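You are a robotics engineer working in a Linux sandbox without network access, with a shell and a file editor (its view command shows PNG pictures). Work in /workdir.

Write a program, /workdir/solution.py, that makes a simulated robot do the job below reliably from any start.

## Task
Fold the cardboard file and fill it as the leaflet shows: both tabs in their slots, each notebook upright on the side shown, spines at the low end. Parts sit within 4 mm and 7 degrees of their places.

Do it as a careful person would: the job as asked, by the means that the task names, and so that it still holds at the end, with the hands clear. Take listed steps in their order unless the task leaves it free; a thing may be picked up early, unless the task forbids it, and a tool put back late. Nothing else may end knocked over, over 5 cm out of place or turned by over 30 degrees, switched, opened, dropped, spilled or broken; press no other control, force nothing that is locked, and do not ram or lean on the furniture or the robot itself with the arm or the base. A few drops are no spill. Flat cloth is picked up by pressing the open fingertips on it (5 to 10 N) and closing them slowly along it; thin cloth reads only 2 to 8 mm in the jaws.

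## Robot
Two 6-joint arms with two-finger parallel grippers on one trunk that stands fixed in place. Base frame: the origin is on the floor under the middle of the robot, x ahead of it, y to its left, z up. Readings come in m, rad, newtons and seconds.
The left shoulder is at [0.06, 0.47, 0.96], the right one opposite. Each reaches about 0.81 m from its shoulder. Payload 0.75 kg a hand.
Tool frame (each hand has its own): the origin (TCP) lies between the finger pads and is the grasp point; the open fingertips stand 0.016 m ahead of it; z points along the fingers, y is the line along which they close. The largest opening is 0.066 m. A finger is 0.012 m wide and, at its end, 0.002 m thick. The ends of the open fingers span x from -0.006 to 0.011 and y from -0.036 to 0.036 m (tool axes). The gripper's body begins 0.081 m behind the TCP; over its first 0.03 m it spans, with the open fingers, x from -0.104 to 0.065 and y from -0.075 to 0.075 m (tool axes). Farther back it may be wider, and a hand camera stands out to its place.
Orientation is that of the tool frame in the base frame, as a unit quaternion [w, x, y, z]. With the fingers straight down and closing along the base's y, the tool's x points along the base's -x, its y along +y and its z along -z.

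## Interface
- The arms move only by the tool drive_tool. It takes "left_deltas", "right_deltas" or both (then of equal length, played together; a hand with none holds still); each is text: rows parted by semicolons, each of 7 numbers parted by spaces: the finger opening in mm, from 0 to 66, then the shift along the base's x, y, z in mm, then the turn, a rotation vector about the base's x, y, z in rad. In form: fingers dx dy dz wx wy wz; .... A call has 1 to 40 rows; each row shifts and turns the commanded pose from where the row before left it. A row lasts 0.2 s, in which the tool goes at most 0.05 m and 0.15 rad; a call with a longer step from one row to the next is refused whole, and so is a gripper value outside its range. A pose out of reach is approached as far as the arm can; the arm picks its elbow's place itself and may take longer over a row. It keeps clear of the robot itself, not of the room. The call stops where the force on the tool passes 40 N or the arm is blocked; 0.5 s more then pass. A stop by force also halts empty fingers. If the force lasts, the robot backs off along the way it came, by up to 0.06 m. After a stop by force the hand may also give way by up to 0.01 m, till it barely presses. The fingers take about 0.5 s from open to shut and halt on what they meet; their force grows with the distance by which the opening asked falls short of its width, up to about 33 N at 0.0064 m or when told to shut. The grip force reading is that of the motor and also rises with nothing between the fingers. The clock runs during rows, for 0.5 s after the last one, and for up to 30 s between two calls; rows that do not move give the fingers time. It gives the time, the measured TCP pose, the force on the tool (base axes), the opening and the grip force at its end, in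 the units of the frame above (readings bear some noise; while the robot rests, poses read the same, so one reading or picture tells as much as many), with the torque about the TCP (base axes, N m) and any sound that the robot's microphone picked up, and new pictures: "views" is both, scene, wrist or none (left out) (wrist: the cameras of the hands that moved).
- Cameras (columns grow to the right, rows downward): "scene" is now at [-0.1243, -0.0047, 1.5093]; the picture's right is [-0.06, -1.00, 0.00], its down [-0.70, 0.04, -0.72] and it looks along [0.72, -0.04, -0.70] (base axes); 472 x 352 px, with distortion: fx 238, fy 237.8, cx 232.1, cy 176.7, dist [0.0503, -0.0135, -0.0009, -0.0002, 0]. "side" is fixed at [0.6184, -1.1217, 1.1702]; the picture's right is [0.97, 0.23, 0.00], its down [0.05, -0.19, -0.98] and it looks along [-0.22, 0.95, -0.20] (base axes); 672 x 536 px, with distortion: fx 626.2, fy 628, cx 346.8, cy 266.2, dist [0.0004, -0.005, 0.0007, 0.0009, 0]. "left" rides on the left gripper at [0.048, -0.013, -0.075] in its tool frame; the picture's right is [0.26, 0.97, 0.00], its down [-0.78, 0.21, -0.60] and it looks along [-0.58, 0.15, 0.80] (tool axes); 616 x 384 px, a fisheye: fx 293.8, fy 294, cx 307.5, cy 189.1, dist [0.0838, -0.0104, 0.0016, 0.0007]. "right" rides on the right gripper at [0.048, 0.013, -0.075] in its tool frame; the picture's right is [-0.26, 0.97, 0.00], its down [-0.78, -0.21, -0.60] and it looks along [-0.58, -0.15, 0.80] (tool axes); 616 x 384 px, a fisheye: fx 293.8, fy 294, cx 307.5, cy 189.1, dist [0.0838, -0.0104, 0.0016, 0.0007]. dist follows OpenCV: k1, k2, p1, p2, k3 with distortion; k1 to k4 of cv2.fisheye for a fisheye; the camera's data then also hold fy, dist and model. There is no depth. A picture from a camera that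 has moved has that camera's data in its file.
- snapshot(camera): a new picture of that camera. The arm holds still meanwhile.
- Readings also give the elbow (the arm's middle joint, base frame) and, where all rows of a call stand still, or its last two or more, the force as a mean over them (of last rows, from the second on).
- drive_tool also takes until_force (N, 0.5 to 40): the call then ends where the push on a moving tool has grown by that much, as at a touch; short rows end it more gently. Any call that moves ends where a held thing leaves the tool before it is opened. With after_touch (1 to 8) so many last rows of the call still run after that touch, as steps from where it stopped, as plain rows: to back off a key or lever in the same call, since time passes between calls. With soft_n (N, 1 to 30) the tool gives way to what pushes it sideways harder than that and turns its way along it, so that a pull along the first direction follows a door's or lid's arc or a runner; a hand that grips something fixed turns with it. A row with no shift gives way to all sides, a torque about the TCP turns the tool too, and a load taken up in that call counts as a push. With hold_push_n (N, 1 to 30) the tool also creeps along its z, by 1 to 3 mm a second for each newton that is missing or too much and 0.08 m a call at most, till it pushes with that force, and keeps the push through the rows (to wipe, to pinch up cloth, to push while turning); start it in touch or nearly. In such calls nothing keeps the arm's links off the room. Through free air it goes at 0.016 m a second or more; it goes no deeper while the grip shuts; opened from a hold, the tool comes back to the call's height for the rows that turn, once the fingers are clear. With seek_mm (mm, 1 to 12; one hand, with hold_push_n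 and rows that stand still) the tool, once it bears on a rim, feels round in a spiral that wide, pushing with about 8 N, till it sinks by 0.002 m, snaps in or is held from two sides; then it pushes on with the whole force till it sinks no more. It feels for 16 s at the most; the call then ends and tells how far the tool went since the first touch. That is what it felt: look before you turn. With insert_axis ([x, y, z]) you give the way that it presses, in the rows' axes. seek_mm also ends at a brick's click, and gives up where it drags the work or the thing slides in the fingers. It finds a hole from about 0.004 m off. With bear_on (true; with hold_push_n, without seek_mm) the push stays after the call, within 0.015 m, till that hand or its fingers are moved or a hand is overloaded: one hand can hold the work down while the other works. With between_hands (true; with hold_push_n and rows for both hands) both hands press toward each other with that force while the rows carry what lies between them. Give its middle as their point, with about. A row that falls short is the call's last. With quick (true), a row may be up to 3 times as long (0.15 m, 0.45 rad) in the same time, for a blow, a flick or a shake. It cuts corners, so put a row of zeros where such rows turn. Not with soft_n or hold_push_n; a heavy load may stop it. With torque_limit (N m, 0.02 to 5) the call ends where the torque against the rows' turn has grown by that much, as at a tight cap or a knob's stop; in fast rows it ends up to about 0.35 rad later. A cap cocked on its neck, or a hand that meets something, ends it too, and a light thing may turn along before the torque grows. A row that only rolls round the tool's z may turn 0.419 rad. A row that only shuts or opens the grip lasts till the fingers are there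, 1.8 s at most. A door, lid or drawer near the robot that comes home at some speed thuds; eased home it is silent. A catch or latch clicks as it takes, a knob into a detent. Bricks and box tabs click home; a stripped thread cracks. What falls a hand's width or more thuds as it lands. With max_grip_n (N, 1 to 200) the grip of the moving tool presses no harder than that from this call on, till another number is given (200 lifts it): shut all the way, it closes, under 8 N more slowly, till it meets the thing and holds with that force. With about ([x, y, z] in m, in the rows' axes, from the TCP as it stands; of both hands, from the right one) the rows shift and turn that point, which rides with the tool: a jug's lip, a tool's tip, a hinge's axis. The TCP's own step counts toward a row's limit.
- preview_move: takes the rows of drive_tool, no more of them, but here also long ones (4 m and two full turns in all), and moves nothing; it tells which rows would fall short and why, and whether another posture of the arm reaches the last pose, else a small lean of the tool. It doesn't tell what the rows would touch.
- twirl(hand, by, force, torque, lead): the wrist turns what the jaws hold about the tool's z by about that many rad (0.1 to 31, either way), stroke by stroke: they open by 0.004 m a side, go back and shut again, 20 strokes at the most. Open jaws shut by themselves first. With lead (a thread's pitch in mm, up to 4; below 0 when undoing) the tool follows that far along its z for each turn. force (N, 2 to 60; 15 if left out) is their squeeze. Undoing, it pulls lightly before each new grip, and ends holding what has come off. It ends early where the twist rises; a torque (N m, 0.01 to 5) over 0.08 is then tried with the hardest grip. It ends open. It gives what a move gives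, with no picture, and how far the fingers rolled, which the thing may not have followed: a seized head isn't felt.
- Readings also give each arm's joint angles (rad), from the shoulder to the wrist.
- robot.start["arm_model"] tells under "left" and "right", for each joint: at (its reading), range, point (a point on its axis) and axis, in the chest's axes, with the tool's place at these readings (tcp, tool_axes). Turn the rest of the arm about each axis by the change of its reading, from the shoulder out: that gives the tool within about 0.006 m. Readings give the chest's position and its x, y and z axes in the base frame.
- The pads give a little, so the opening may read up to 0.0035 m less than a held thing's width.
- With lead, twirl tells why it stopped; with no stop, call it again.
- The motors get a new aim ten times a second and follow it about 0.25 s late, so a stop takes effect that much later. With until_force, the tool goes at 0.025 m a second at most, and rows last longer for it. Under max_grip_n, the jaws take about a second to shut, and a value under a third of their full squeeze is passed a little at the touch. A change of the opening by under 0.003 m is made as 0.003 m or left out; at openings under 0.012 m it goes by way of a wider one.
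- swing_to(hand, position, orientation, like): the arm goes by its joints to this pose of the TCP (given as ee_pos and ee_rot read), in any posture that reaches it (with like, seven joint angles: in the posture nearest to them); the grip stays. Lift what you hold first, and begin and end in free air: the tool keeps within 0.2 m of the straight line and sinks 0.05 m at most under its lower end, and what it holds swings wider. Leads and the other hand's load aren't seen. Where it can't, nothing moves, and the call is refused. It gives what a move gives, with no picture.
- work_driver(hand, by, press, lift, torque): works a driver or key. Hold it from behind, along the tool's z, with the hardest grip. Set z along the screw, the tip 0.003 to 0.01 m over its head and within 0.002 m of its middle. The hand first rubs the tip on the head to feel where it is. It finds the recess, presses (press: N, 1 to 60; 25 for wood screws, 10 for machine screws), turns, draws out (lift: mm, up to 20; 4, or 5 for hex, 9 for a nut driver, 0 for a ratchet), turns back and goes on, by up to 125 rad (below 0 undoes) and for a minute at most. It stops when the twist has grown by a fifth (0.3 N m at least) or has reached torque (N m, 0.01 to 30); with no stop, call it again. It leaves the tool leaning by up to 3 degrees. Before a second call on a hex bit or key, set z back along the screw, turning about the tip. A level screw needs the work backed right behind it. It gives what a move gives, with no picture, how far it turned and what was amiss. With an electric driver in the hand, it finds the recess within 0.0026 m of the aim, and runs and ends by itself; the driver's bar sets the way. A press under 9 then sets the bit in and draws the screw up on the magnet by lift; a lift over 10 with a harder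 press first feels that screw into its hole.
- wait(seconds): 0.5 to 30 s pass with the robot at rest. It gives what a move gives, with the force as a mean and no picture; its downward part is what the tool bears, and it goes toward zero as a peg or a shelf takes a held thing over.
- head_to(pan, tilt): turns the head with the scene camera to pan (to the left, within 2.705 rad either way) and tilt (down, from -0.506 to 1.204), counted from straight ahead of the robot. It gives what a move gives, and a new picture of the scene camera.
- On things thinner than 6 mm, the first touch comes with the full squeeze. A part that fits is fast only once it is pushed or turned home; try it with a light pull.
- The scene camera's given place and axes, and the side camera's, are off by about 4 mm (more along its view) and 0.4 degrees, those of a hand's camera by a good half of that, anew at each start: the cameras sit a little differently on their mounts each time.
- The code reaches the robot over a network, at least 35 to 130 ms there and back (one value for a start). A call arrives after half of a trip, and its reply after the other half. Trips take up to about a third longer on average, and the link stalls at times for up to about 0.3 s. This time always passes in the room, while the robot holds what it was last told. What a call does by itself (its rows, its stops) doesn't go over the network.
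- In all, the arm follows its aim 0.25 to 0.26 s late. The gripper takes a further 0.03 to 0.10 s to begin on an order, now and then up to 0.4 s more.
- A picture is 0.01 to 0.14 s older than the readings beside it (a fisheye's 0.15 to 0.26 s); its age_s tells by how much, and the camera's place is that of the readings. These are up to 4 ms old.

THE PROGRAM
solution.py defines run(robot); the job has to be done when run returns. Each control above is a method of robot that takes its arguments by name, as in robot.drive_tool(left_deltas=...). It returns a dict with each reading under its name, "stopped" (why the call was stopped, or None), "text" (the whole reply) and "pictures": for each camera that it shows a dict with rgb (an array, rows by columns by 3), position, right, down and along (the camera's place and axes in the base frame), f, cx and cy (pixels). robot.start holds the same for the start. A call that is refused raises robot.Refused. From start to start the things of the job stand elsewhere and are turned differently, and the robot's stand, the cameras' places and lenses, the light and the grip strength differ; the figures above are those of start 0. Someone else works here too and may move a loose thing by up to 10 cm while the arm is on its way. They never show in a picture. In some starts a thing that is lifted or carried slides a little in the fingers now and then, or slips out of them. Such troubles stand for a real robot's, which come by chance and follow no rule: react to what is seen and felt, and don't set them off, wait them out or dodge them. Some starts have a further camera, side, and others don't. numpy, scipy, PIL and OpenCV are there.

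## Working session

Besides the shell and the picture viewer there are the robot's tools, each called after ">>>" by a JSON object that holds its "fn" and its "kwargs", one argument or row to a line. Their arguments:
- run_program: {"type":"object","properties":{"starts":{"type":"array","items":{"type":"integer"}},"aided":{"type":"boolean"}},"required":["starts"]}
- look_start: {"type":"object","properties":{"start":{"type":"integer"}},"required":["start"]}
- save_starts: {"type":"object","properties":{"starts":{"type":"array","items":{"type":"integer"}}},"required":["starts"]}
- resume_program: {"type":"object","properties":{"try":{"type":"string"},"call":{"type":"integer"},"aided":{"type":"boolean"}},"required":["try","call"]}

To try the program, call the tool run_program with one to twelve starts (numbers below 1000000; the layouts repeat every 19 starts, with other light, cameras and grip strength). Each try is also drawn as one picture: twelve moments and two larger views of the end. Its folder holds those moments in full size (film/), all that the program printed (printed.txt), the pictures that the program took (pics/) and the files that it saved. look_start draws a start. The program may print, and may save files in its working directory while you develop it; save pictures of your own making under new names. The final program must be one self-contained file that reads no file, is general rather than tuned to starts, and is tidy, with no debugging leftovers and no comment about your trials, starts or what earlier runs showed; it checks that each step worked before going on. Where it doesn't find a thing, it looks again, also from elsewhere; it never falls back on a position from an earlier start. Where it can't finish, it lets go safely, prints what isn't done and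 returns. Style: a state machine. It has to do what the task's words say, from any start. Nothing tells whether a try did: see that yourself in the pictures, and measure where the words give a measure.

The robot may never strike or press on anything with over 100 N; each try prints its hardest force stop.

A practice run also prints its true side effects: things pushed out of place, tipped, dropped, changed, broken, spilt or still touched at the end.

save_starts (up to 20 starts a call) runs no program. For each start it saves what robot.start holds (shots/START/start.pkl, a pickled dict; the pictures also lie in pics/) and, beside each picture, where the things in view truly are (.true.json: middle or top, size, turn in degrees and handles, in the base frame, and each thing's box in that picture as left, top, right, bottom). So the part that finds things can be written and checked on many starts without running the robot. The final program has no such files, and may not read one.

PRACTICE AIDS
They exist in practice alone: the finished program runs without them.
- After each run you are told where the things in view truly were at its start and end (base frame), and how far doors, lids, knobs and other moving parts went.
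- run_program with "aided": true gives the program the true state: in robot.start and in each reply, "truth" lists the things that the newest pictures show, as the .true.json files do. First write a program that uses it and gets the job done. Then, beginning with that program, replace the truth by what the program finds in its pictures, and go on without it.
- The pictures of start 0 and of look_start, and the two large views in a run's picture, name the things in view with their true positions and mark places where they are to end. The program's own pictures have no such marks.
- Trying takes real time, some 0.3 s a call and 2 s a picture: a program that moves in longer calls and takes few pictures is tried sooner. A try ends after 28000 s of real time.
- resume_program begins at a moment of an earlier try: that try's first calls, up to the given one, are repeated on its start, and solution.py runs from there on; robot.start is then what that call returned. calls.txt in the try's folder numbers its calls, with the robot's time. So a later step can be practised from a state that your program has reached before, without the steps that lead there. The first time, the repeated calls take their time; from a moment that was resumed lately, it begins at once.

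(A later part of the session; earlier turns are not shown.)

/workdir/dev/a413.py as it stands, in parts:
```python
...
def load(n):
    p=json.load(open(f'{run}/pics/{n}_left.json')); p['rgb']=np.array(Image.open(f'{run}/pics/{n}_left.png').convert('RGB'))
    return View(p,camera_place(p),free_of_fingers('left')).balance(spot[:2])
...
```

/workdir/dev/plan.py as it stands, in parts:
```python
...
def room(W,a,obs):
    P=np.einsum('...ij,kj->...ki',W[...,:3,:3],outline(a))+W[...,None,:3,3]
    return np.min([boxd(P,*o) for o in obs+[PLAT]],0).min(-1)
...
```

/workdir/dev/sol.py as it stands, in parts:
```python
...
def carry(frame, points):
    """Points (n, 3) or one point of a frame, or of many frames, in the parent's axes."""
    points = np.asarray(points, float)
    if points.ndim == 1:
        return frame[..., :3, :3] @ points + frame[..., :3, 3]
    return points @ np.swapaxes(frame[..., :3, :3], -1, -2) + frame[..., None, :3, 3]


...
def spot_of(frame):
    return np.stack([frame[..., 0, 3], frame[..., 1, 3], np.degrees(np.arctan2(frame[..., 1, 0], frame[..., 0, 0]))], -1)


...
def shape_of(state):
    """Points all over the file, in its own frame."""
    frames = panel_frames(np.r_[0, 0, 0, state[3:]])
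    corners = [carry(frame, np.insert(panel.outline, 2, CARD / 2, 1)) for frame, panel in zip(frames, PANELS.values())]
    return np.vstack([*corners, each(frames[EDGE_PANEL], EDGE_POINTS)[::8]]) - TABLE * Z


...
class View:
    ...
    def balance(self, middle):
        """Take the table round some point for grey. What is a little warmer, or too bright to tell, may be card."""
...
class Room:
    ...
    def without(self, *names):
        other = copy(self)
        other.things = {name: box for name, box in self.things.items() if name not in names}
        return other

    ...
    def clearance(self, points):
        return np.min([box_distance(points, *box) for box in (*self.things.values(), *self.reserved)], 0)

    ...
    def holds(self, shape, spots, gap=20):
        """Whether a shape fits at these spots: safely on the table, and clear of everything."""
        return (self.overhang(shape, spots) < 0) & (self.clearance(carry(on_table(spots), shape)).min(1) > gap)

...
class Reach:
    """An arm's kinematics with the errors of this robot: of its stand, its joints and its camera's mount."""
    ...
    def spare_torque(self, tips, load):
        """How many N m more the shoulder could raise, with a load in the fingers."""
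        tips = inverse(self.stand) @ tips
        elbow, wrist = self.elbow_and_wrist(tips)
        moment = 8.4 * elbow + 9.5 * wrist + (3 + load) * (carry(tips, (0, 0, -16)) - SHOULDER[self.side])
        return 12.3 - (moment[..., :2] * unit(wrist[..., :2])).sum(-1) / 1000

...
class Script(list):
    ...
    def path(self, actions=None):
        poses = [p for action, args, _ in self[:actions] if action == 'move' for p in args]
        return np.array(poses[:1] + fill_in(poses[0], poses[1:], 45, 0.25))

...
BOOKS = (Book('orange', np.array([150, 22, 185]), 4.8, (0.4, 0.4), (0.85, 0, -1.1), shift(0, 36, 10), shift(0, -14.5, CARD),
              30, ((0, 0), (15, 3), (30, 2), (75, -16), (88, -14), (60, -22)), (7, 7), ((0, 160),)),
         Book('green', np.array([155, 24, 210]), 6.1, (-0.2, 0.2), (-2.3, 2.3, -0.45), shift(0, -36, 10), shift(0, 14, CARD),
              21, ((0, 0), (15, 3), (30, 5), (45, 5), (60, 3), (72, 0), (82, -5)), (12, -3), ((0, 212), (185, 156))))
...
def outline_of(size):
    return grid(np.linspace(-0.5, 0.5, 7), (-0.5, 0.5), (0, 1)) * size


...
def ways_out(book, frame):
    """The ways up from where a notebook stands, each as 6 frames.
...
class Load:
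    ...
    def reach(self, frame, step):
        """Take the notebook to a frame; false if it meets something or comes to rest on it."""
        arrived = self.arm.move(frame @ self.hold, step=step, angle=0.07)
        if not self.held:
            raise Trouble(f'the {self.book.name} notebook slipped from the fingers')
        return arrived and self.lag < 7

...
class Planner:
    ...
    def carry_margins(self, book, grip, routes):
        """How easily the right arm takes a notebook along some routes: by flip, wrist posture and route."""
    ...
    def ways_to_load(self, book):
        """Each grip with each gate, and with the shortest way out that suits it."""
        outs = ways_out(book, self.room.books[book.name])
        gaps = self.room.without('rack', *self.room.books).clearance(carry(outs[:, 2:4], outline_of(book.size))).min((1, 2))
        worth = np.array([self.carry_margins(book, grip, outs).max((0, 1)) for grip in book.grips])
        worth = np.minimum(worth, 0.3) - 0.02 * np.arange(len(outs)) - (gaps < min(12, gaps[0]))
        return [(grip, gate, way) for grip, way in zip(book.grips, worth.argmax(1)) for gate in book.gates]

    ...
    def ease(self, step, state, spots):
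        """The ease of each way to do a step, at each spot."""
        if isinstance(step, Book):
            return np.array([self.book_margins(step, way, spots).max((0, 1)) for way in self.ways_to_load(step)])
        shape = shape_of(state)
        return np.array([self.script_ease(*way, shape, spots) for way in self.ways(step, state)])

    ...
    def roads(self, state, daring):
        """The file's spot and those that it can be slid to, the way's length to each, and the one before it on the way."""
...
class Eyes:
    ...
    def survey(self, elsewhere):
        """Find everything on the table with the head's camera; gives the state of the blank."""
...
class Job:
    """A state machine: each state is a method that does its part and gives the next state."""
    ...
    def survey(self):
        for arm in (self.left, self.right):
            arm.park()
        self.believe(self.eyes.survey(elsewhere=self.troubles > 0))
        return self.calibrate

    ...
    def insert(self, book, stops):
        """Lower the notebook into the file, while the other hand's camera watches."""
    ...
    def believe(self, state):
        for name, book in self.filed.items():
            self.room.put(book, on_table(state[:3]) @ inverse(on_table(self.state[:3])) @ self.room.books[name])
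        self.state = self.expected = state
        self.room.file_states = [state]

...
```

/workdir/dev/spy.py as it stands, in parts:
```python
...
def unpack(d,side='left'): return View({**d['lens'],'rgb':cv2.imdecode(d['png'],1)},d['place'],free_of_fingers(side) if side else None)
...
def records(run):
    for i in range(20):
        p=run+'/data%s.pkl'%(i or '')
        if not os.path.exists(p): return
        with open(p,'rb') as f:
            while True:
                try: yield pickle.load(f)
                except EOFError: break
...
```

```bash
cd /workdir; cp dev/final_106.py solution.py; tail -32 runs/107_start418/out.txt | cut -c1-190; grep -h REL runs/107*/out.txt | awk '{print $2,$3,$5,$7,$9}' | tr '\n' ';'; echo; cat src/70_plan.py
```

```text
 308 slide l 420,180,-20          @424,179,-19 F 58/17/59 S 64/16/0 L 1/0/1 T 0/0/0 
 326 fold second tall ear:2(0.34) @424,185,-22 F 58/17/59 S 63/17/62 L 1/0/1 T 0/0/0 
 344 fold first low ear:0(0.37)   @425,186,-22 F 58/63/59 S 63/17/62 L 1/0/1 T 0/0/0? 
 362 fold second low ear:0(0.41)  @420,179,-24 F 58/63/59 S 58/61/62 L 0/0/1 T 0/0/0 
 381 raise tall wall:23(0.28)     @419,178,-23 F 53/63/59 S 59/61/62 L 0/0/1 T 35/1/1 
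 400 slide l 440,20,-120          @441,15,-120 F 53/63/59 S 59/61/62 L 1/0/0 T 33/1/1 
 417 raise low wall:4(0.42)       @444,19,-120 F 54/62/59 S 59/61/62 L 47/1/1 T 37/1/1 
 447 curl low wall:4(0.45)        @445,22,-121 F 54/63/59 S 59/63/62 L 52/65/15 T 37/1/1 
 490 latch low wall:0(0.26)       @445,19,-121 F 54/87/59 S 56/87/62 L 87/83/96 T 35/1/1 slip click slip
 528 curl tall wall:15(0.38)      @447,19,-121 F 54/87/59 S 56/87/62 L 87/82/97 T 45/84/2 v4 
 585 latch tall wall:6(0.32)      @448,19,-121 F 54/87/86 S 54/87/86 L 87/82/97 T 86/95/84 slip click
 605 stand first side:3(0.36)     @447,18,-121 F 91/89/89 S 54/89/89 L 90/82/97 T 90/95/85 
 622 slide l 380,80,-70           @381,79,-71 F 91/89/89 S 54/89/89 L 90/82/97 T 90/95/85 
 642 stand second side:1(0.35)    @380,79,-71 F 91/89/89 S 91/89/89 L 90/82/97 T 90/95/85 
   orange r2 true tilt 0.0 err -0.1,-0.3,0.1 yaw -0.3 seen 0.0,-0.0  
 656 orange                       @380,79,-71 F 91/89/89 S 91/89/89 L 90/82/97 T 90/95/85 RECOVER(no room to put the orange notebook in its place)
   orange r2 true tilt 0.0 err 0.0,-1.1,-0.3 yaw -0.3 seen 0.0,0.0  
 671 orange                       @380,79,-71 F 91/89/89 S 91/89/89 L 90/82/97 T 90/95/85 RECOVER(no room to put the orange notebook in its place)
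   orange r2 true tilt 0.0 err -1.1,-0.6,-0.5 yaw 0.3 seen 0.1,-0.0  
 686 orange                       @380,79,-71 F 91/89/89 S 91/89/89 L 90/82/97 T 90/95/85 RECOVER(no room to put the orange notebook in its place)
   orange r2 true tilt 0.0 err -0.0,-0.8,-0.5 yaw -0.6 seen 0.1,-0.0  
 701 orange                       @380,79,-71 F 91/89/89 S 91/89/89 L 90/82/97 T 90/95/85 RECOVER(no room to put the orange notebook in its place)
   orange r2 true tilt 0.0 err -0.4,-1.5,-0.6 yaw 0.3 seen 0.1,-0.0  
 716 orange                       @380,79,-71 F 91/89/89 S 91/89/89 L 90/82/97 T 90/95/85 RECOVER(no room to put the orange notebook in its place)
   orange r2 true tilt 0.0 err -0.2,-1.0,-0.8 yaw 0.5 seen 0.1,-0.0  
 731 orange                       @380,79,-71 F 91/89/89 S 91/89/89 L 90/82/97 T 90/95/85 RECOVER(no room to put the orange notebook in its place)
   orange r2 true tilt 0.0 err -0.1,-1.2,-0.8 yaw 0.3 seen 0.1,-0.0  
 746 orange                       @380,79,-71 F 91/89/89 S 91/89/89 L 90/82/97 T 90/95/85 RECOVER(no room to put the orange notebook in its place)
   orange r2 true tilt 0.0 err -0.2,-1.6,-0.9 yaw 0.4 seen 0.0,-0.0  
 761 orange                       @380,79,-71 F 91/89/89 S 91/89/89 L 90/82/97 T 90/95/85 RECOVER(no room to put the orange notebook in its place)
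   orange r2 true tilt 0.0 err -0.4,-1.3,-0.8 yaw 0.7 seen 0.1,-0.0  
END orange  sim 1608 real 2651 cpu 534
orange n5 1.8,0.5,0.5 -0.3,0.1,-0.3 1.7;orange n6 1.8,0.5,0.5 -0.5,0.7,-0.6 1.8;green n6 -0.6,0.1,0.5 0.4,-0.5,0.0 0.4;orange n10 1.3,0.5,0.5 1.0,-0.4,0.0 2.2;green n10 -0.6,0.1,0.5 0.4,0.3,-0.1 0.4;orange n4 -0.7,-0.6,1.0 -0.5,0.8,-0.5 1.2;orange n4 -0.7,-0.6,1.0 0.1,0.9,-0.2 0.6;green n6 1.1,-1.0,-0.0 7.2,4.0,1.2 8.8;green n4 -11.3,-2.9,-1.0 0.3,0.3,-0.3 11.3;green n4 1.4,-0.1,-0.0 0.1,0.2,0.3 1.5;orange n6 -0.7,-0.6,1.0 -0.1,0.7,-0.2 0.7;green n6 1.4,-0.1,-0.0 0.2,0.6,0.0 1.6;orange n6 1.4,0.8,1.0 0.6,1.3,-0.8 2.8;orange n6 1.2,-1.9,0.8 0.2,1.2,-0.8 1.6;orange n6 1.2,-1.9,0.8 -0.2,1.0,-0.8 1.5;green n6 0.7,-3.0,1.9 -0.6,0.8,-1.3 2.2;green n6 2.9,-0.1,0.8 -0.0,0.0,-0.8 2.9;green n6 -0.6,0.7,0.8 0.3,0.3,-0.4 1.1;orange n10 1.1,-2.0,0.8 -0.5,-0.4,-0.1 2.4;green n10 -0.6,0.7,0.8 -0.3,-0.6,-0.0 0.9;orange n4 -0.9,2.8,-0.6 0.7,-0.6,0.4 2.1;orange n4 -0.3,-0.0,0.5 0.5,-0.2,0.0 0.4;orange n4 -0.3,-0.0,0.5 0.1,0.4,0.6 0.5;orange n4 -0.3,-0.0,0.5 -0.3,0.9,0.4 1.0;green n4 1.2,-0.3,-0.3 1.2,-0.2,-0.4 2.6;green n4 -5.1,0.4,1.7 0.7,-0.0,-0.9 4.3;green n4 -0.5,-1.7,0.7 1.4,-0.2,-0.4 2.1;green n4 0.0,0.4,0.7 0.8,-0.8,0.1 1.0;orange n7 -4.1,-0.5,1.7 0.5,-0.9,-0.5 3.8;green n7 0.0,0.4,0.7 0.2,-0.4,-0.3 0.3;orange n4 7.6,1.8,0.6 -0.2,0.1,0.6 7.7;orange n5 -1.3,1.3,-1.0 0.9,0.4,-0.6 1.7;orange n5 -1.3,1.3,-1.0 0.3,1.0,0.2 2.2;green n4 1.0,0.9,-0.0 0.6,-1.6,-0.2 1.7;green n4 -0.2,1.7,1.0 0.2,-0.3,-0.9 1.4;orange n6 -1.3,1.4,-1.0 -0.4,-0.6,-0.2 1.8;green n6 -0.2,1.7,1.0 -0.5,-0.7,-0.2 1.2;orange n4 1.2,-3.8,-0.5 0.9,0.5,0.4 4.0;orange n4 -0.3,0.6,-0.4 0.5,0.2,0.5 0.7;orange n5 -0.3,0.6,-0.4 0.9,-0.0,0.5 0.9;green n4 2.4,-1.7,-1.4 -0.6,0.7,0.3 2.2;green n4 2.1,-0.3,0.6 1.0,0.6,-0.5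 3.1;green n4 0.4,0.7,0.5 0.9,-0.2,-0.7 1.4;orange n6 -0.2,0.5,-0.5 0.9,-0.2,0.3 0.8;green n6 0.4,0.7,0.5 1.0,0.0,-0.7 1.5;orange n4 -0.8,0.1,0.2 0.6,0.4,-0.1 0.5;orange n4 -0.8,0.1,0.2 0.6,0.6,-0.1 0.6;green n4 -0.1,-1.1,0.2 0.3,0.4,-0.6 0.8;orange n6 -0.7,0.1,0.2 0.6,0.3,0.2 0.5;green n6 -0.1,-1.1,0.2 -0.2,0.8,0.0 0.4;orange n5 1.9,3.0,0.2 0.6,0.1,0.3 4.0;orange n6 0.4,2.1,0.3 0.5,0.6,0.4 2.7;orange n6 2.3,-1.6,-0.7 0.2,-0.5,0.5 3.4;orange n6 1.6,-0.9,-0.7 -0.1,-0.9,0.5 2.4;orange n6 0.6,2.3,-0.5 -0.3,-0.9,0.7 1.4;orange n4 0.6,2.3,-0.5 0.2,1.3,0.3 3.6;orange n6 -0.2,-3.3,-0.5 1.1,0.8,0.5 2.9;orange n4 -1.4,-1.6,-0.2 0.2,0.2,-0.2 1.9;orange n4 -1.3,-1.0,-0.2 -0.5,-0.2,0.3 2.1;orange n4 -0.5,-1.8,-0.2 0.3,-0.9,-0.1 2.7;orange n6 0.7,1.5,-0.3 -0.7,-0.6,0.5 0.9;orange n4 0.7,1.5,-0.3 0.9,0.8,0.4 2.7;green n4 2.1,-0.2,-0.0 1.2,-0.4,0.7 3.4;green n4 1.6,3.6,-0.2 0.6,-0.5,0.4 3.9;green n4 0.8,1.5,-0.2 0.8,-0.4,0.2 2.0;orange n8 0.6,1.7,-0.2 -0.0,0.2,0.2 2.0;green n8 0.8,1.5,-0.2 0.4,-0.2,-0.0 1.7;

# ---------------------------------------------------------------- planning

SPOTS = grid(np.arange(260, 620, 20), np.arange(-140, 660, 20), np.arange(-180, 180, 10))
EASY, FAIR, BARELY = 0.22, 0.08, 0.02


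class Planner:
    """Tells how easily a step is done with the file at some spot, and where to take the file if it is not."""

    def __init__(self, room, left, right):
        self.room, self.left, self.right = room, left, right

    def ways(self, fold, state):
        """The left arm works; where the file has to be held, the arms may also change parts."""
        scripts = fold.moves(state)
        return [(self.left, script) for script in scripts] + [(self.right, script) for script in scripts if script.holds]

    def script_ease(self, arm, script, shape, spots):
        ease = script.margins(arm, spots).max((0, 1))
        if len(script.carried) > 1:
            swept = carry(np.array(script.carried[1:]), shape).reshape(-1, 3)
            fair = np.flatnonzero(ease > 0)
            ease[fair[self.room.clearance(carry(on_table(spots[fair]), swept)).min(1) < 10]] = 0
        if script.holds:
            fair = ease > 0
            ease[fair] = np.minimum(ease[fair], script.hold_margins(arm, spots[fair]).max(0))
        return ease

    def carry_margins(self, book, grip, routes):
        """How easily the right arm takes a notebook along some routes: by flip, wrist posture and route."""
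        hold, room = book_hold(book, *grip), self.room.without(*[other.name for other in (*filed_before(book), book)])
        own = box_distance(carry(hold @ np.array([HERE, FLIP]), BODY[:, :3]), *standing(HERE, book.size)) - BODY[:, 3]
        tips = np.concatenate([routes[:, :1] @ hover(hold), routes @ hold], 1)
        strong = 0.5 * self.right.reach.spare_torque(tips[:, 4:], book.weight).min(1)
        margins = np.minimum(self.right.reach.margins(tips, room, straightest=0.05), strong)
        return np.minimum(margins, 0.35 + 0.03 * own.min(1)[:, None, None])

    def ways_to_load(self, book):
        """Each grip with each gate, and with the shortest way out that suits it."""
        outs = ways_out(book, self.room.books[book.name])
        gaps = self.room.without('rack', *self.room.books).clearance(carry(outs[:, 2:4], outline_of(book.size))).min((1, 2))
        worth = np.array([self.carry_margins(book, grip, outs).max((0, 1)) for grip in book.grips])
        worth = np.minimum(worth, 0.3) - 0.02 * np.arange(len(outs)) - (gaps < min(12, gaps[0]))
        return [(grip, gate, way) for grip, way in zip(book.grips, worth.argmax(1)) for gate in book.gates]

    def book_margins(self, book, way, spots):
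        grip, gate, out = way
        files, frame = on_table(spots), self.room.books[book.name]
        if self.carry_margins(book, grip, ways_out(book, frame)[out, None]).max() < 0:
            return np.zeros((2, 2, len(spots)))
        routes = book_route(book, frame, files @ book.place, gate, out)
        outlines = carry(routes[:, :12], outline_of(book.size))
        clear = self.room.without(*[other.name for other in (*filed_before(book), book)]).clearance(outlines[:, 5:]).min((1, 2)) > 12
        for box in FILE_BOXES + [standing(other.place, other.size) for other in filed_before(book)]:
            gaps = box_distance(carry(inverse(files)[:, None], outlines), *box).min(-1)
            clear &= gaps[:, 2:].min(1) > np.clip(gaps[:, 0] - 2, 0, 12)
        return self.carry_margins(book, grip, routes) * clear

    def can_fetch(self, book, state, frame):
        """Whether a notebook could be brought to the file if it stood at some frame."""
        room = self.room.without(book.name)
        room.books = {**room.books}
        room.put(book, frame)
        return Planner(room, self.left, self.right).ease(book, state, state[None, :3]).max() > FAIR

    def ease(self, step, state, spots):
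        """The ease of each way to do a step, at each spot."""
        if isinstance(step, Book):
            return np.array([self.book_margins(step, way, spots).max((0, 1)) for way in self.ways_to_load(step)])
        shape = shape_of(state)
        return np.array([self.script_ease(*way, shape, spots) for way in self.ways(step, state)])

    def best_ease(self, step, state, spots):
        """The ease of the best way at each spot; the file stays at one spot for both notebooks."""
        ease = np.full(len(spots), 0.4)
        for part in BOOKS if isinstance(step, Book) else [step]:
            fair = ease > 0
            ways = self.ease(part, state, spots[fair])
            ease[fair] = np.minimum(ease[fair], (np.minimum(ways, 0.4) * (1 - 0.009 * np.arange(len(ways)))[:, None]).max(0))
        return ease

    def rank_spots(self, steps, state, spots):
        """A merit for each spot: it must suit the first step, and is the better the more of the next it suits."""
        merit, left = np.zeros(len(spots)), np.arange(len(spots))
        for i, step in enumerate(steps):
            ease = self.best_ease(step, state, spots[left])
            merit[left] += np.where(ease > BARELY, 0.3 + ease + np.minimum(3 * ease, 0.3) + (ease > EASY), 0) * 0.35 ** i
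            left = left[ease > BARELY]
            left = left[np.argsort(-merit[left])[:1500]]
            if not len(left):
                break
            if isinstance(step, Fold):
                state = altered(state, step.result)
        return merit

    def roads(self, state, daring):
        """The file's spot and those that it can be slid to, the way's length to each, and the one before it on the way."""
        shape, gap = shape_of(state), 4 if daring else 15
        spots = SPOTS[(self.room.overhang(shape, SPOTS) < 0) & (daring | (SPOTS[:, 1] < SHOULDER['left'][1]))]
        gaps = self.room.leeway(shape, spots).min(1)
        spots, gaps = np.vstack([state[:3], spots[gaps > gap]]), np.r_[15, gaps[gaps > gap]]
        a, b = KDTree((spots * (1, 1, 2) + 360) % (3000, 3000, 720), boxsize=(3000, 3000, 720)).query_pairs(35, output_type='ndarray').T
        first = [i for i in np.argsort(spot_distance(spots, state[:3]))[1:80] if self.room.lets_through(shape, state[:3], spots[i], gap)]
        a, b = np.r_[a[a > 0], np.zeros(len(first), int)], np.r_[b[a > 0], first].astype(int)
        lengths = spot_distance(spots[a], spots[b]) * np.maximum(36 / np.minimum(gaps[a], gaps[b]), 1)
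        return spots, *dijkstra(csr_matrix((lengths, (a, b)), shape=(len(spots),) * 2), False, 0, True)

    def slide(self, state, road, least):
        """The arm and the script that take the file along a road of spots with some ease, straight if that is free; or None."""
        if self.room.lets_through(shape_of(state), road[0], road[-1], 15):
            road = road[0] + spot_way(road[0], road[-1]) * np.linspace(0, 1, 8)[:, None]
        scripts = ways_to_slide(state, inverse(on_table(road[0])) @ on_table(road))
        ways = ((arm, script) for arm in (self.left, self.right) for script in scripts)
        return next((way for way in ways if way[1].margins(way[0], road[:1]).max() > least), None)

    def relocation(self, steps, state, shunned, daring=False):
        """The best slide that makes the next steps easier, or else one that leads toward it; None to stay.

        Narrow passages, outlying spots and awkward slides are dared only if there is no other way on.
        """
        def road_to(i):
            return road_to(before[i]) + [i] if i else [0]

        spots, lengths, before = self.roads(state, daring)
        fair = np.isfinite(lengths) & self.room.holds(shape_of(state), spots) | (lengths == 0)
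        merit = np.zeros(len(spots))
        merit[fair] = self.rank_spots(steps, state, spots[fair])
        for spot in shunned:
            merit[spot_distance(spots, spot) < 70] *= 0.3
        worth = merit - 2e-4 * lengths
        better = np.flatnonzero(worth > worth[0] + 0.04)
        better = better[np.argsort(-worth[better])]
        goals = np.r_[better[:20], better[20:620:6]]
        good = self.best_ease(steps[0], state, spots[np.r_[0, goals]]) > FAIR + 0.04
        good_here, goals, makeshifts = good[0], goals[good[1:]], goals[~good[1:] & daring]
        halts = [i for goal in goals[:40:15] for i in road_to(goal)[-2:1:-1] if not good_here]
        slides = (self.slide(state, spots[road_to(i)], 0.06 if daring else 0.17) for i in (*goals, *halts, *makeshifts))
        found = next(filter(None, slides), None)
        return found if found or good_here or daring else self.relocation(steps, state, shunned, True)
```

View /workdir/runs/107_start418/film.png

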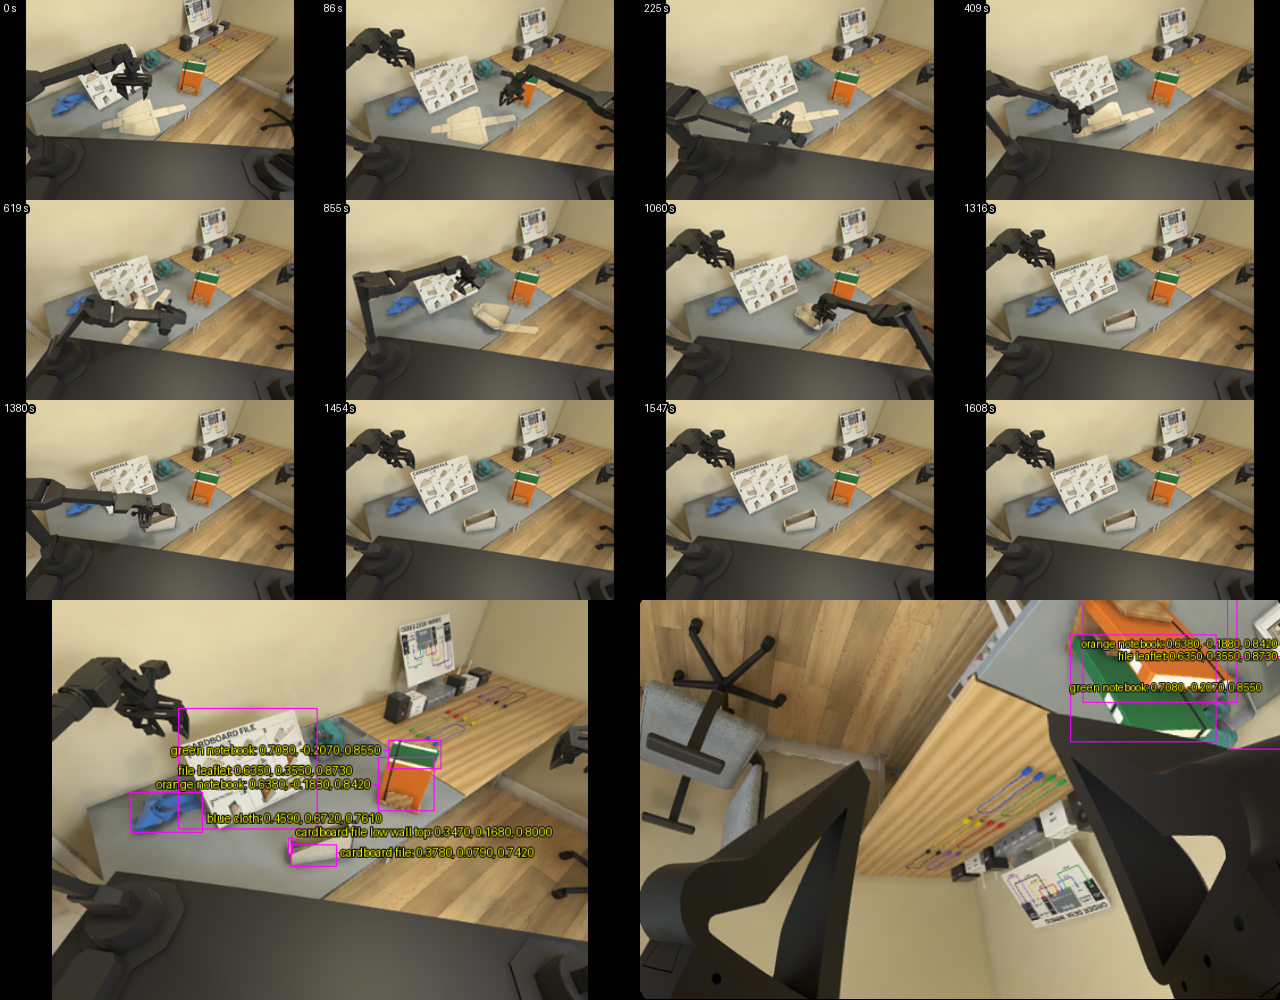

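```bash
cd /workdir && sed -n 110,161p src/50_room.py; sed -n 1,62p src/55_arm.py; grep -l "put_rack\|\.survey(" dev/*.py | head
```

```text
        return solve(self.side, inverse(self.stand) @ tips @ inverse(TIP)) - self.offsets

    def gaps(self, tips, room):
        """How near the gripper and the forearm come to things and to the shoulder, and how near to the table."""
        balls = carry(tips, SHUT_HAND[:, :3])
        floor = (balls[..., :-1, 2] - TABLE - GRIPPER[:, 3]).min(-1)
        shoulder = np.linalg.norm(balls[..., :2] - SHOULDER[self.side][:2], axis=-1) - 90
        shoulder += np.maximum(balls[..., 2] - 1000, 0)
        return (np.minimum(room.clearance(balls), shoulder) - SHUT_HAND[:, 3]).min(-1), floor

    def trunk_gaps(self, joints):
        """How near the open hand comes to the trunk as the robot itself reckons it, which keeps it away."""
        balls = carry(forward(self.side, joints) @ TIP, OPEN_HAND[:, :3])
        return np.min([box_distance(balls, *box) - OPEN_HAND[:, 3] for box in TRUNK.values()], (0, -1)) - 6

    def elbow_and_wrist(self, tips):
        """Where they are, from the shoulder."""
        wrist = carry(tips @ inverse(TIP), (0, 0, -HAND)) - SHOULDER[self.side]
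        reach = np.hypot(wrist[..., :1], wrist[..., 1:2])
        lean = bend(reach, wrist[..., 2:])[0] + KINK
        return UPPER_ARM * np.concatenate([np.sin(lean) * wrist[..., :2] / reach, np.cos(lean)], -1), wrist

    def link_gaps(self, tips, points):
        """How near some points (..., k, 3) come to the middle lines of the arm's links."""
        elbow, wrist = self.elbow_and_wrist(tips)
        links = [a + t * (b - a) for a, b in ((0, elbow), (elbow, wrist)) for t in np.linspace(0, 1, 7)]
        return np.min([np.linalg.norm(points - SHOULDER[self.side] - at[..., None, :], axis=-1).min(-1) for at in links], 0)

    def spare_torque(self, tips, load):
        """How many N m more the shoulder could raise, with a load in the fingers."""
        tips = inverse(self.stand) @ tips
        elbow, wrist = self.elbow_and_wrist(tips)
        moment = 8.4 * elbow + 9.5 * wrist + (3 + load) * (carry(tips, (0, 0, -16)) - SHOULDER[self.side])
        return 12.3 - (moment[..., :2] * unit(wrist[..., :2])).sum(-1) / 1000

    def margins(self, paths, room, straightest=0.25):
        """How easily paths (n, poses, 4, 4) are followed, by flip and wrist posture; in rad, 20 mm count 0.3."""
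        out = []
        for tips in (paths, paths @ FLIP):
            q = self.joints(tips)
            margin = np.minimum(0.1 + np.minimum(q - LOWEST, HIGHEST - q).min(-1), abs(q[..., 4] + self.offsets[4]))
            margin = np.minimum(margin, q[..., 2] - KINK - straightest).min(-1)
            margin[abs(np.diff(q, axis=-2)).max((-1, -2), initial=0) > 1] = -1
            fair = margin.max(0) > 0
            things, floor = self.gaps(tips[fair], room)
            margin[:, fair] = np.minimum(margin[:, fair], np.minimum(0.015 * things, 0.1 + 0.03 * floor).min(-1))
            near = np.flatnonzero(fair)[(things.min(-1) < 60) & (things.min(-1) > 0) & (tips[fair, :, 0, 3].min(-1) < 470)]
            if len(near):
                margin[:, near] = np.minimum(margin[:, near], 0.015 * self.trunk_gaps(q[:, near]).min(-1))
            out.append(margin)
        return np.array(out)


# ------------------------------------------------------------------ an arm

WIDE, FULL = 66, 200
# The joints are soft and stick. What each falls short of its aim, in rad:
SAG = np.array([0, 2.9, 2, 10, 8, 0]) * 1e-3        # per N m of the arm's weight
GIVE = np.array([2.3, 2.9, 2, 10, 8, 0]) * 1e-3     # per N m of a push
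STICK = np.array([3, 8, 9.5, 5, 6.5, 4.5]) * 1e-3   # against the way it turns
BIND = np.array([0, 1.2, 0, 0, 0, 0]) * 1e-3        # the same, per N m
PARKED = np.array([0, *bend(300, 340), 0, np.pi - 0.4 - sum(bend(300, 340)), 0])


def raised(side, joints, height=1200):
    """The same posture with the wrist high above everything."""
    wrist = chain(side, joints)[2][3] - SHOULDER[side]
    high = joints.copy()
    high[1:3] = bend(np.clip(np.hypot(*wrist[:2]), 250, 450), max(height - SHOULDER[side][2], min(wrist[2], 370)))
    pitch = joints[4] + np.cos(joints[3]) * (joints - high)[1:3].sum()
    high[4] = np.clip(pitch, LOWEST[4] + 0.15, HIGHEST[4] - 0.15)
    return high


class Arm:
    """Takes the fingertips to poses in the base frame, aiming ahead by what the joints fall short."""

    def __init__(self, robot, side, room):
        self.robot, self.side, self.room = robot, side, room
        self.reach, self.reply, self.partner = Reach(side), robot.start, None
        picture = robot.start['pictures'][side]
        self.mount = inverse(self.read_pose()) @ camera_place(picture)
        self.lens = View(picture, self.mount, free_of_fingers(side))
        self.opening, self.push, self.load, self.clicks = WIDE, np.zeros(3), 0, 0
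        self.settle()

    def call(self, control, **arguments):
        self.reply = getattr(self.robot, control)(**arguments)
        self.clicks += len(re.findall(r'heard:.*click', self.reply['text']))

    def read(self, name):
        return self.reply[f'{self.side}_{name}']

    def read_pose(self):
        return pose(Rotation.from_quat(np.roll(self.read('ee_rot'), -1)).as_matrix(), 1000 * np.array(self.read('ee_pos')))

    @property
    def joints(self):
        q = np.delete(self.read('joint angles'), 2)
        slopes, miss = jacobian(self.side, q), (self.read_pose() - forward(self.side, q))[:3, 3]
        return q + np.linalg.solve(slopes.T @ slopes + 2e4 * np.eye(6), slopes.T @ miss)

    @property
    def tip(self):
        return self.reach.tip(self.joints)

    @property
    def target(self):
        return self.reach.tip(self.goal)

    @property
    def width(self):
        return 1000 * self.read('opening')

dev/final_100.py
dev/final_102.py
dev/final_105.py
dev/final_106.py
dev/pj.py
dev/pl8.py
dev/rp.py
dev/sol.py
dev/tb.py
```

```bash
cd /workdir && cat > dev/w418.py <<'EOF'
import sys; sys.path.insert(0,'/workdir/dev')
from spy import *
def trace(run):
    with open(run+'/trace.pkl','rb') as f:
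        while True:
            try: yield pickle.load(f)
            except EOFError: return
def world(run):
    class R:
        start=pickle.load(open(run+'/start.pkl','rb')); Refused=Exception
    job=Job(R); scenes=[]; state=None; books={}
    for kind,d in records(run):
        if kind=='scene' and len(scenes)<3: scenes.append(d)
        if kind=='file' and d['found'] is not None: state=d['found']
        if kind=='book' and d['found'] is not None and d['side']=='right': books.setdefault(d['book'],d['found'])
    it=iter(scenes); job.eyes.scene=lambda *h: unpack(next(it)['view'],None).balance(np.array([450,150]))
    job.eyes.survey(False); err={}
    for d in trace(run): err[d['side']]=d['errors']
    job.left.reach=Reach('left',err['left']); job.right.reach=Reach('right',err['right']); job.believe(state)
    return job,books
if __name__=='__main__':
  for run in sys.argv[1:]:
    job,books=world(run); P=job.planner; st=job.state; room=job.room
    print(run,'rack',room.rack,'state',st[:3],'errors',job.right.reach.errors[:3],np.degrees(job.right.reach.errors[3:12]),{k:spot_of(v) for k,v in books.items()},{k:spot_of(v) for k,v in room.books.items()},[(k,v[0][:2,3],v[1]) for k,v in room.things.items() if k[0]=='clutter'])
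    spots,lengths,before=P.roads(st,True); fair=np.isfinite(lengths)&room.holds(shape_of(st),spots); spots=spots[fair]; print(len(spots))
    for b in BOOKS:
        outs=ways_out(b,room.books[b.name]); print(b.name,'gaps',room.without('rack',*room.books).clearance(carry(outs[:,2:4],outline_of(b.size))).min((1,2)))
        print(np.array([P.carry_margins(b,g,outs).max((0,1)) for g in b.grips])*100); print(P.ways_to_load(b))
        e=P.ease(b,st,spots[::3]); print('best',e.max(1)*100,spots[::3][e.max(0).argmax()])
EOF
python3 dev/w418.py runs/107_start418 runs/105_start323
```

```text
runs/107_start418 rack [ 674. -200.   78.] state [379.9  79.8 -71.6] errors [-5.6  0.6 -1.4] [ 0.2  0.2  0.2  0.  -0.1 -0.1 -0.5 -2.3  2.2] {'orange': array([ 640. , -187.8,   74.7])} {'orange': array([ 638.8, -192.5,   78. ]), 'green': array([ 709.2, -207.5,   78. ])} [(('clutter', 0), array([493.8, 678.8]), array([128.9, 169.6,  60. ])), (('clutter', 1), array([973.8, 133.8]), array([100.7, 102.4,  60. ]))]
10085
orange gaps [263.2 323.1 373.1 404.2 263.3]
[[-69.5 -39.  -16.3  -4.9  -4.9]
 [-54.  -25.1  -4.9  -4.9  -4.9]
 [-38.5  -4.9  -4.9  -4.9  -4.9]
 [ 10.6  31.1  31.1  31.1  17.6]
 [  7.2  31.1  32.6  32.6  12.1]
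 [ 10.1  24.6  24.6  24.6  23.9]]
[((0, 0), (0, 160), np.int64(3)), ((15, 3), (0, 160), np.int64(2)), ((30, 2), (0, 160), np.int64(1)), ((75, -16), (0, 160), np.int64(1)), ((88, -14), (0, 160), np.int64(1)), ((60, -22), (0, 160), np.int64(1))]
best [ 0.   0.   0.  31.1 31.1 24.6] [260. 100.  90.]
green gaps [256.2 306.5 348.4 390.4 331.8]
[[-165.  -135.  -112.9  -93.8   -4.9]
 [-150.6 -122.4 -101.8  -84.4   -4.9]
 [-137.6 -111.   -92.1  -76.4   -4.9]
 [-126.2 -101.3  -83.9  -69.9   -4.9]
 [-117.1  -93.6  -74.8  -61.8   -4.9]
 [-111.5  -87.1  -70.1  -56.1   -4.9]
 [-107.5  -83.1  -66.8  -55.8   -7.6]]
[((0, 0), (0, 212), np.int64(4)), ((0, 0), (185, 156), np.int64(4)), ((15, 3), (0, 212), np.int64(4)), ((15, 3), (185, 156), np.int64(4)), ((30, 5), (0, 212), np.int64(4)), ((30, 5), (185, 156), np.int64(4)), ((45, 5), (0, 212), np.int64(4)), ((45, 5), (185, 156), np.int64(4)), ((60, 3), (0, 212), np.int64(4)), ((60, 3), (185, 156), np.int64(4)), ((72, 0), (0, 212), np.int64(4)), ((72, 0), (185, 156), np.int64(4)), ((82, -5), (0, 212), np.int64(4)), ((82, -5), (185, 156), np.int64(4))]
best [0. 0. 0. 0. 0. 0. 0. 0. 0. 0. 0. 0. 0. 0.] [379.9  79.8 -71.6]
runs/105_start323 rack [ 670.  -192.    74.2] state [382.4  80.2 100. ] errors [-10.    9.3  -1.1] [ 0.1  0.2 -0.2 -0.  -0.1 -0.2 -0.5 -2.2  1.8] {'orange': array([ 637.7, -183.1,   74.3]), 'green': array([ 708.1, -202.5,   74.5])} {'orange': array([ 635.4, -182.2,   74.3]), 'green': array([ 704.6, -201.8,   74.3])} [(('clutter', 0), array([499. , 687.8]), array([130.3, 173.6,  60. ])), (('clutter', 1), array([972.5, 137.5]), array([106. , 109.5,  60. ]))]
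10239
orange gaps [258.8 318.7 368.7 386.  252.9]
[[-70.8 -37.5 -12.1  -4.7  -4.7]
 [-54.  -19.3  -4.7  -4.7  -4.7]
 [-33.2  -4.7  -4.7  -4.7  -4.7]
 [ 18.8  31.1  31.1  31.1  26.8]
 [ 15.   32.7  32.7  32.7  20.3]
 [ 18.3  24.6  24.6  24.6  24.6]]
[((0, 0), (0, 160), np.int64(3)), ((15, 3), (0, 160), np.int64(2)), ((30, 2), (0, 160), np.int64(1)), ((75, -16), (0, 160), np.int64(1)), ((88, -14), (0, 160), np.int64(1)), ((60, -22), (0, 160), np.int64(1))]
best [ 0.   0.   0.  31.1 32.7 24.6] [260. 100. 100.]
green gaps [249.9 302.2 345.8 389.5 320.4]
[[-163.8 -130.9 -106.1  -84.1   -4.7]
 [-148.1 -116.7  -93.4  -73.    -4.7]
 [-133.8 -104.   -82.2  -63.4   -4.7]
 [-121.2  -92.9  -68.8  -51.1   -4.7]
 [-111.1  -80.8  -57.2  -41.4   -4.7]
 [-104.4  -72.5  -49.6  -32.8    9.7]
 [ -97.8  -67.9  -47.8  -32.4   14.1]]
[((0, 0), (0, 212), np.int64(4)), ((0, 0), (185, 156), np.int64(4)), ((15, 3), (0, 212), np.int64(4)), ((15, 3), (185, 156), np.int64(4)), ((30, 5), (0, 212), np.int64(4)), ((30, 5), (185, 156), np.int64(4)), ((45, 5), (0, 212), np.int64(4)), ((45, 5), (185, 156), np.int64(4)), ((60, 3), (0, 212), np.int64(4)), ((60, 3), (185, 156), np.int64(4)), ((72, 0), (0, 212), np.int64(4)), ((72, 0), (185, 156), np.int64(4)), ((82, -5), (0, 212), np.int64(4)), ((82, -5), (185, 156), np.int64(4))]
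best [ 0.   0.   0.   0.   0.   0.   0.   0.   0.   0.   9.7  9.7 14.1 14.1] [382.4  80.2 100. ]
```

```bash
cd /workdir && cat > dev/w419.py <<'EOF'
import sys; sys.path.insert(0,'/workdir/dev')
from w418 import *
rows=[]
for run in sorted(glob.glob('runs/09[3-9]*')+glob.glob('runs/10[0-57]*')):
    if not os.path.exists(run+'/trace.pkl'): continue
    seq=[]
    for d in trace(run):
        if d['side']=='right' and d['control']=='drive_tool' and ('bring' in d['fn'] or 'reach' in d['fn']) and d['doing'].startswith(('green','orange')):
            r=Reach('right',d['errors']); w=6.1 if d['doing'][0]=='g' else 4.8
            seq.append((d['doing'],float(r.spare_torque(d['target'],w)),float((d['tip']-d['target'])[2,3]),d['target'][2,3]-TABLE,d['stopped']))
    for k in sorted({s[0] for s in seq}):
        s=[x for x in seq if x[0]==k][:6]
        if min(x[1] for x in s)<0.6: print(run[5:],k[:26],' '.join('%.2f/%.0f@%.0f%s'%(x[1],x[2],x[3],'!'*bool(x[4])) for x in s))
EOF
python3 dev/w419.py; grep -v REL runs/107_start412/out.txt | tail -24 | cut -c1-200
```

```text
094_start247 green:(82, -5),(0, 212),4( -2.01/-8@211 -0.67/-6@211 0.27/-2@211 0.37/-4@279 0.40/-7@343 1.17/-4@364
094_start247 orange:(75, -16),(0, 160), 0.29/-6@177 0.88/-6@177 0.88/-6@177 1.06/-6@245 1.18/-6@309 1.46/-7@313
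094_start248 green:(82, -5),(0, 212),1( -0.35/-8@211 1.01/-8@211 1.01/-8@211 1.29/-8@279 1.51/-8@343 2.17/-8@364
094_start248 orange:(75, -16),(0, 160), 0.25/-7@178 1.49/-8@178 1.49/-8@178 1.75/-7@246 1.95/-9@310 2.52/-9@313
094_start256 green:(82, -5),(0, 212),1( 0.22/-7@210 1.59/-5@210 1.59/-6@210 1.90/-8@278 2.14/-7@342 2.58/-7@363
096_start236 green:(60, 3),(0, 212),2(0 -1.01/-6@208 1.20/-7@208 1.20/-7@208 1.39/-38@276!
097_start260 green:(82, -5),(0, 212),2( -0.65/-7@210 1.90/-6@210 1.90/-6@210 2.23/-5@278 2.49/-5@342 2.94/-5@363
097_start260 orange:(75, -16),(0, 160), 0.29/-7@177 3.75/-5@177 3.75/-5@177 4.17/-4@245 4.48/-3@309 4.56/-1@313
097_start261 green:(72, 0),(0, 212),1(0 -0.32/-8@212 1.05/-7@212 1.05/-6@212 1.29/-6@280 1.45/-6@344 2.08/-8@365
097_start267 green:(82, -5),(0, 212),1( -0.41/-8@211 0.96/-8@211 0.96/-8@211 1.24/-8@279 1.45/-9@343 2.00/-10@363
097_start267 orange:(75, -16),(0, 160), 0.27/-8@179 1.51/-7@179 1.51/-7@179 1.77/-9@247 1.98/-8@311 2.45/-8@314
098_start255 green:(60, 3),(0, 212),2(0 -1.02/-7@208 1.19/-8@208 1.19/-8@208 1.37/-10@276 1.47/-9@340 2.47/-7@361
099_start274 green:(72, 0),(0, 212),2(0 -0.74/-7@210 1.41/-8@210 1.41/-8@210 1.65/-9@278 1.81/-8@342 2.20/-8@364
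099_start279 green:(45, 5),(185, 156),2 -1.69/-7@209 1.11/-7@209 1.11/-6@209 1.24/-5@277 1.27/-6@341 1.77/-7@343
099_start279 orange:(88, -14),(0, 160), 0.23/-5@177 1.47/-7@177 1.47/-6@177 1.76/-5@245 2.01/-6@309 2.53/-6@313
099_start301 green:(82, -5),(185, 156), -0.82/-7@213 1.23/-7@213 1.23/-7@213 1.48/-8@281 1.68/-8@345 2.68/-7@347
101_start298 green:(45, 5),(185, 156),2 -1.72/-4@209 1.08/-6@209 1.08/-6@209 1.16/-6@241 1.16/11@241 1.16/14@241
101_start298 orange:(88, -14),(0, 160), 0.19/-7@178 1.44/-7@178 1.44/-7@178 1.56/-8@206 1.56/4@206 1.56/5@206
101_start299 green:(60, 3),(0, 212),1(0 -0.50/-6@208 0.90/-7@208 0.90/-7@208 1.01/-7@241 1.01/11@241 1.01/12@241
101_start305 green:(82, -5),(0, 212),1( -0.37/-8@211 1.00/-8@211 1.00/-8@211 1.16/-8@244 1.16/10@244 1.16/11@244
101_start305 orange:(30, 2),(0, 160),1( 0.13/-7@175 1.51/-6@175 1.51/-6@175 1.61/-5@243 1.62/-9@307 1.77/-6@311
101_start305 orange:(75, -16),(0, 160), 0.28/-8@177 1.52/-7@177 1.52/-7@177 1.65/-8@206 1.65/5@206 1.65/6@206
105_start320 green:(60, 3),(0, 212),2(0 -1.21/-7@209 0.96/-7@209 0.96/-7@209 1.14/-8@277 1.23/-8@341 2.01/-9@362
105_start323 green:(82, -5),(0, 212),4( -2.04/-8@213 -0.70/-6@213 0.23/-3@213 0.33/-2@281 0.35/-6@345 1.34/-3@366
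105_start323 orange:(75, -16),(0, 160), 0.30/-6@178 0.89/-6@178 0.89/-6@178 1.07/-6@246 1.20/-4@310 1.64/-5@313
107_start320 green:(60, 3),(0, 212),2(0 -1.14/-7@208 1.03/-8@208 1.03/-8@208 1.21/-8@276 1.32/-8@340 1.66/-6@361
107_start412 green:(82, -5),(0, 212),2( -0.64/-7@209 1.91/11@209 -0.66/21@201
107_start412 green:(82, -5),(0, 212),2( -0.16/-7@215 2.40/-6@215 2.40/-6@215 2.76/-5@283 3.03/-7@347 3.36/-4@367
107_start412 orange:(75, -16),(0, 160), 0.30/-7@176 3.76/-4@176 3.76/-4@176 4.18/-4@244 4.50/-4@308 4.57/-3@312
107_start413 green:(60, 3),(0, 212),1(0 -0.51/-6@208 0.89/-6@208 0.89/-6@208 1.08/-6@276 1.18/-4@340 1.68/-5@361
107_start432 green:(60, 3),(0, 212),1(0 -0.55/-7@209 0.86/-7@209 0.86/-6@209 1.04/-7@277 1.14/-6@341 1.70/-5@362
   green held2 true @-2.4,-0.4,147.0 yaw 0.5 tilt 1.0 err -0.5,-0.7,-0.3 yaw -0.4 seen -0.7,0.4  (file err -1.2,1.4,-0.2 v3)
   green l2 true @1.2,-0.3,0.0 yaw -0.3 tilt 0.0 err 0.3,0.2,-0.5 yaw -1.2 seen -0.0,0.1  (file err -1.1,0.9,-0.5)
   green l2 true @-5.1,0.4,0.0 yaw 1.7 tilt 0.0 err 0.1,0.4,-0.5 yaw -1.3 seen -0.0,0.1  (file err -2.7,0.6,-0.4)
   green l2 true @-0.5,-1.7,0.0 yaw 0.7 tilt 0.0 err 0.6,0.6,-0.2 yaw -0.8 seen -0.0,0.0  (file err -1.2,0.7,-0.3)
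   green l2 true @0.0,0.4,0.0 yaw 0.7 tilt 0.0 err 0.1,0.3,-0.5 yaw -0.6 seen -0.0,0.1  (file err -1.3,0.9,-0.3)
 960 green:(82, -5),(0, 212),2(0.32) @405,-19,-11 F 90/89/89 S 90/89/89 L 90/85/94 T 90/89/91 v3 (file err 0.1,0.4,0.2 v3) (file err -1.0,1.1,-0.1)
   orange l2 true @-4.1,-0.5,-0.5 yaw 1.7 tilt 0.0 err 0.3,1.3,-0.5 yaw -0.2 seen 1.1,0.3  
   green l2 true @0.0,0.4,0.0 yaw 0.7 tilt 0.0 err 0.6,-0.2,-0.8 yaw 0.4 seen -0.1,-0.0  
   green r2 true tilt 0.0 err -0.5,-0.5,-1.4 yaw -0.1 seen 0.0,-0.0  UNLOAD STOP
1019 unload green                 @405,-19,-11 F 90/89/89 S 90/89/89 L 90/85/94 T 90/89/91 (file err -0.3,0.4,-1.0) SHORT right hand out of reach, approached as far as the arm can: row 2 (row 2: joint
   orange l2 true @7.6,1.8,-0.5 yaw 0.6 tilt 0.0 err -0.9,-0.1,0.6 yaw -0.2 seen 0.0,0.0  
   orange r2 true tilt 0.0 err -0.4,-1.5,-0.1 yaw -0.0 seen -0.0,0.0  
   orange l2 true @-1.3,1.3,-0.5 yaw -1.0 tilt 0.0 err 0.1,0.0,0.3 yaw -1.2 seen 0.0,0.0  
1068 adjust orange                @405,-19,-12 F 90/89/89 S 90/89/89 L 90/85/94 T 90/89/91 v3 (file err -0.2,-1.0,-0.0 v3) (file err -0.6,0.3,-0.1 v3)
   orange l2 true @-1.3,1.3,-0.5 yaw -1.0 tilt 0.0 err -0.0,0.4,0.4 yaw 0.1 seen 0.1,0.1  
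   green r2 true tilt 0.0 err -2.5,-0.7,-1.7 yaw 0.5 seen -0.0,0.0  
   green held2 true @-0.1,10.8,209.0 yaw -0.0 tilt 1.0 err -0.2,-0.8,-0.5 yaw -0.3 seen -0.9,0.3  
   green held2 true @-0.8,-0.6,148.0 yaw -0.0 tilt 1.0 err -0.4,-0.6,-0.0 yaw 0.1 seen -0.8,0.3  (file err -0.8,1.1,-0.1)
   green l2 true @1.0,0.9,0.0 yaw -0.0 tilt 0.0 err 0.2,0.4,-0.3 yaw -0.7 seen -0.0,0.0  (file err -1.0,1.1,-0.1)
   green l2 true @-0.2,1.7,0.0 yaw 1.0 tilt 0.0 err -0.4,1.0,-0.2 yaw -0.5 seen -0.0,0.0  (file err -0.3,1.1,-0.1)
1175 green:(82, -5),(0, 212),0(0.30) @405,-20,-12 F 90/89/89 S 90/89/89 L 90/85/94 T 90/89/91 (file err -0.1,0.8,0.4) (file err -0.4,1.1,0.2)
   orange l2 true @-1.3,1.4,-0.5 yaw -1.0 tilt 0.0 err -0.5,0.6,0.4 yaw 0.4 seen -0.0,0.0  
   green l2 true @-0.2,1.7,0.0 yaw 1.0 tilt 0.0 err -0.3,-0.1,-0.8 yaw 0.3 seen -0.0,0.0  
END (look)  sim 2230 real 3120 cpu 573
```

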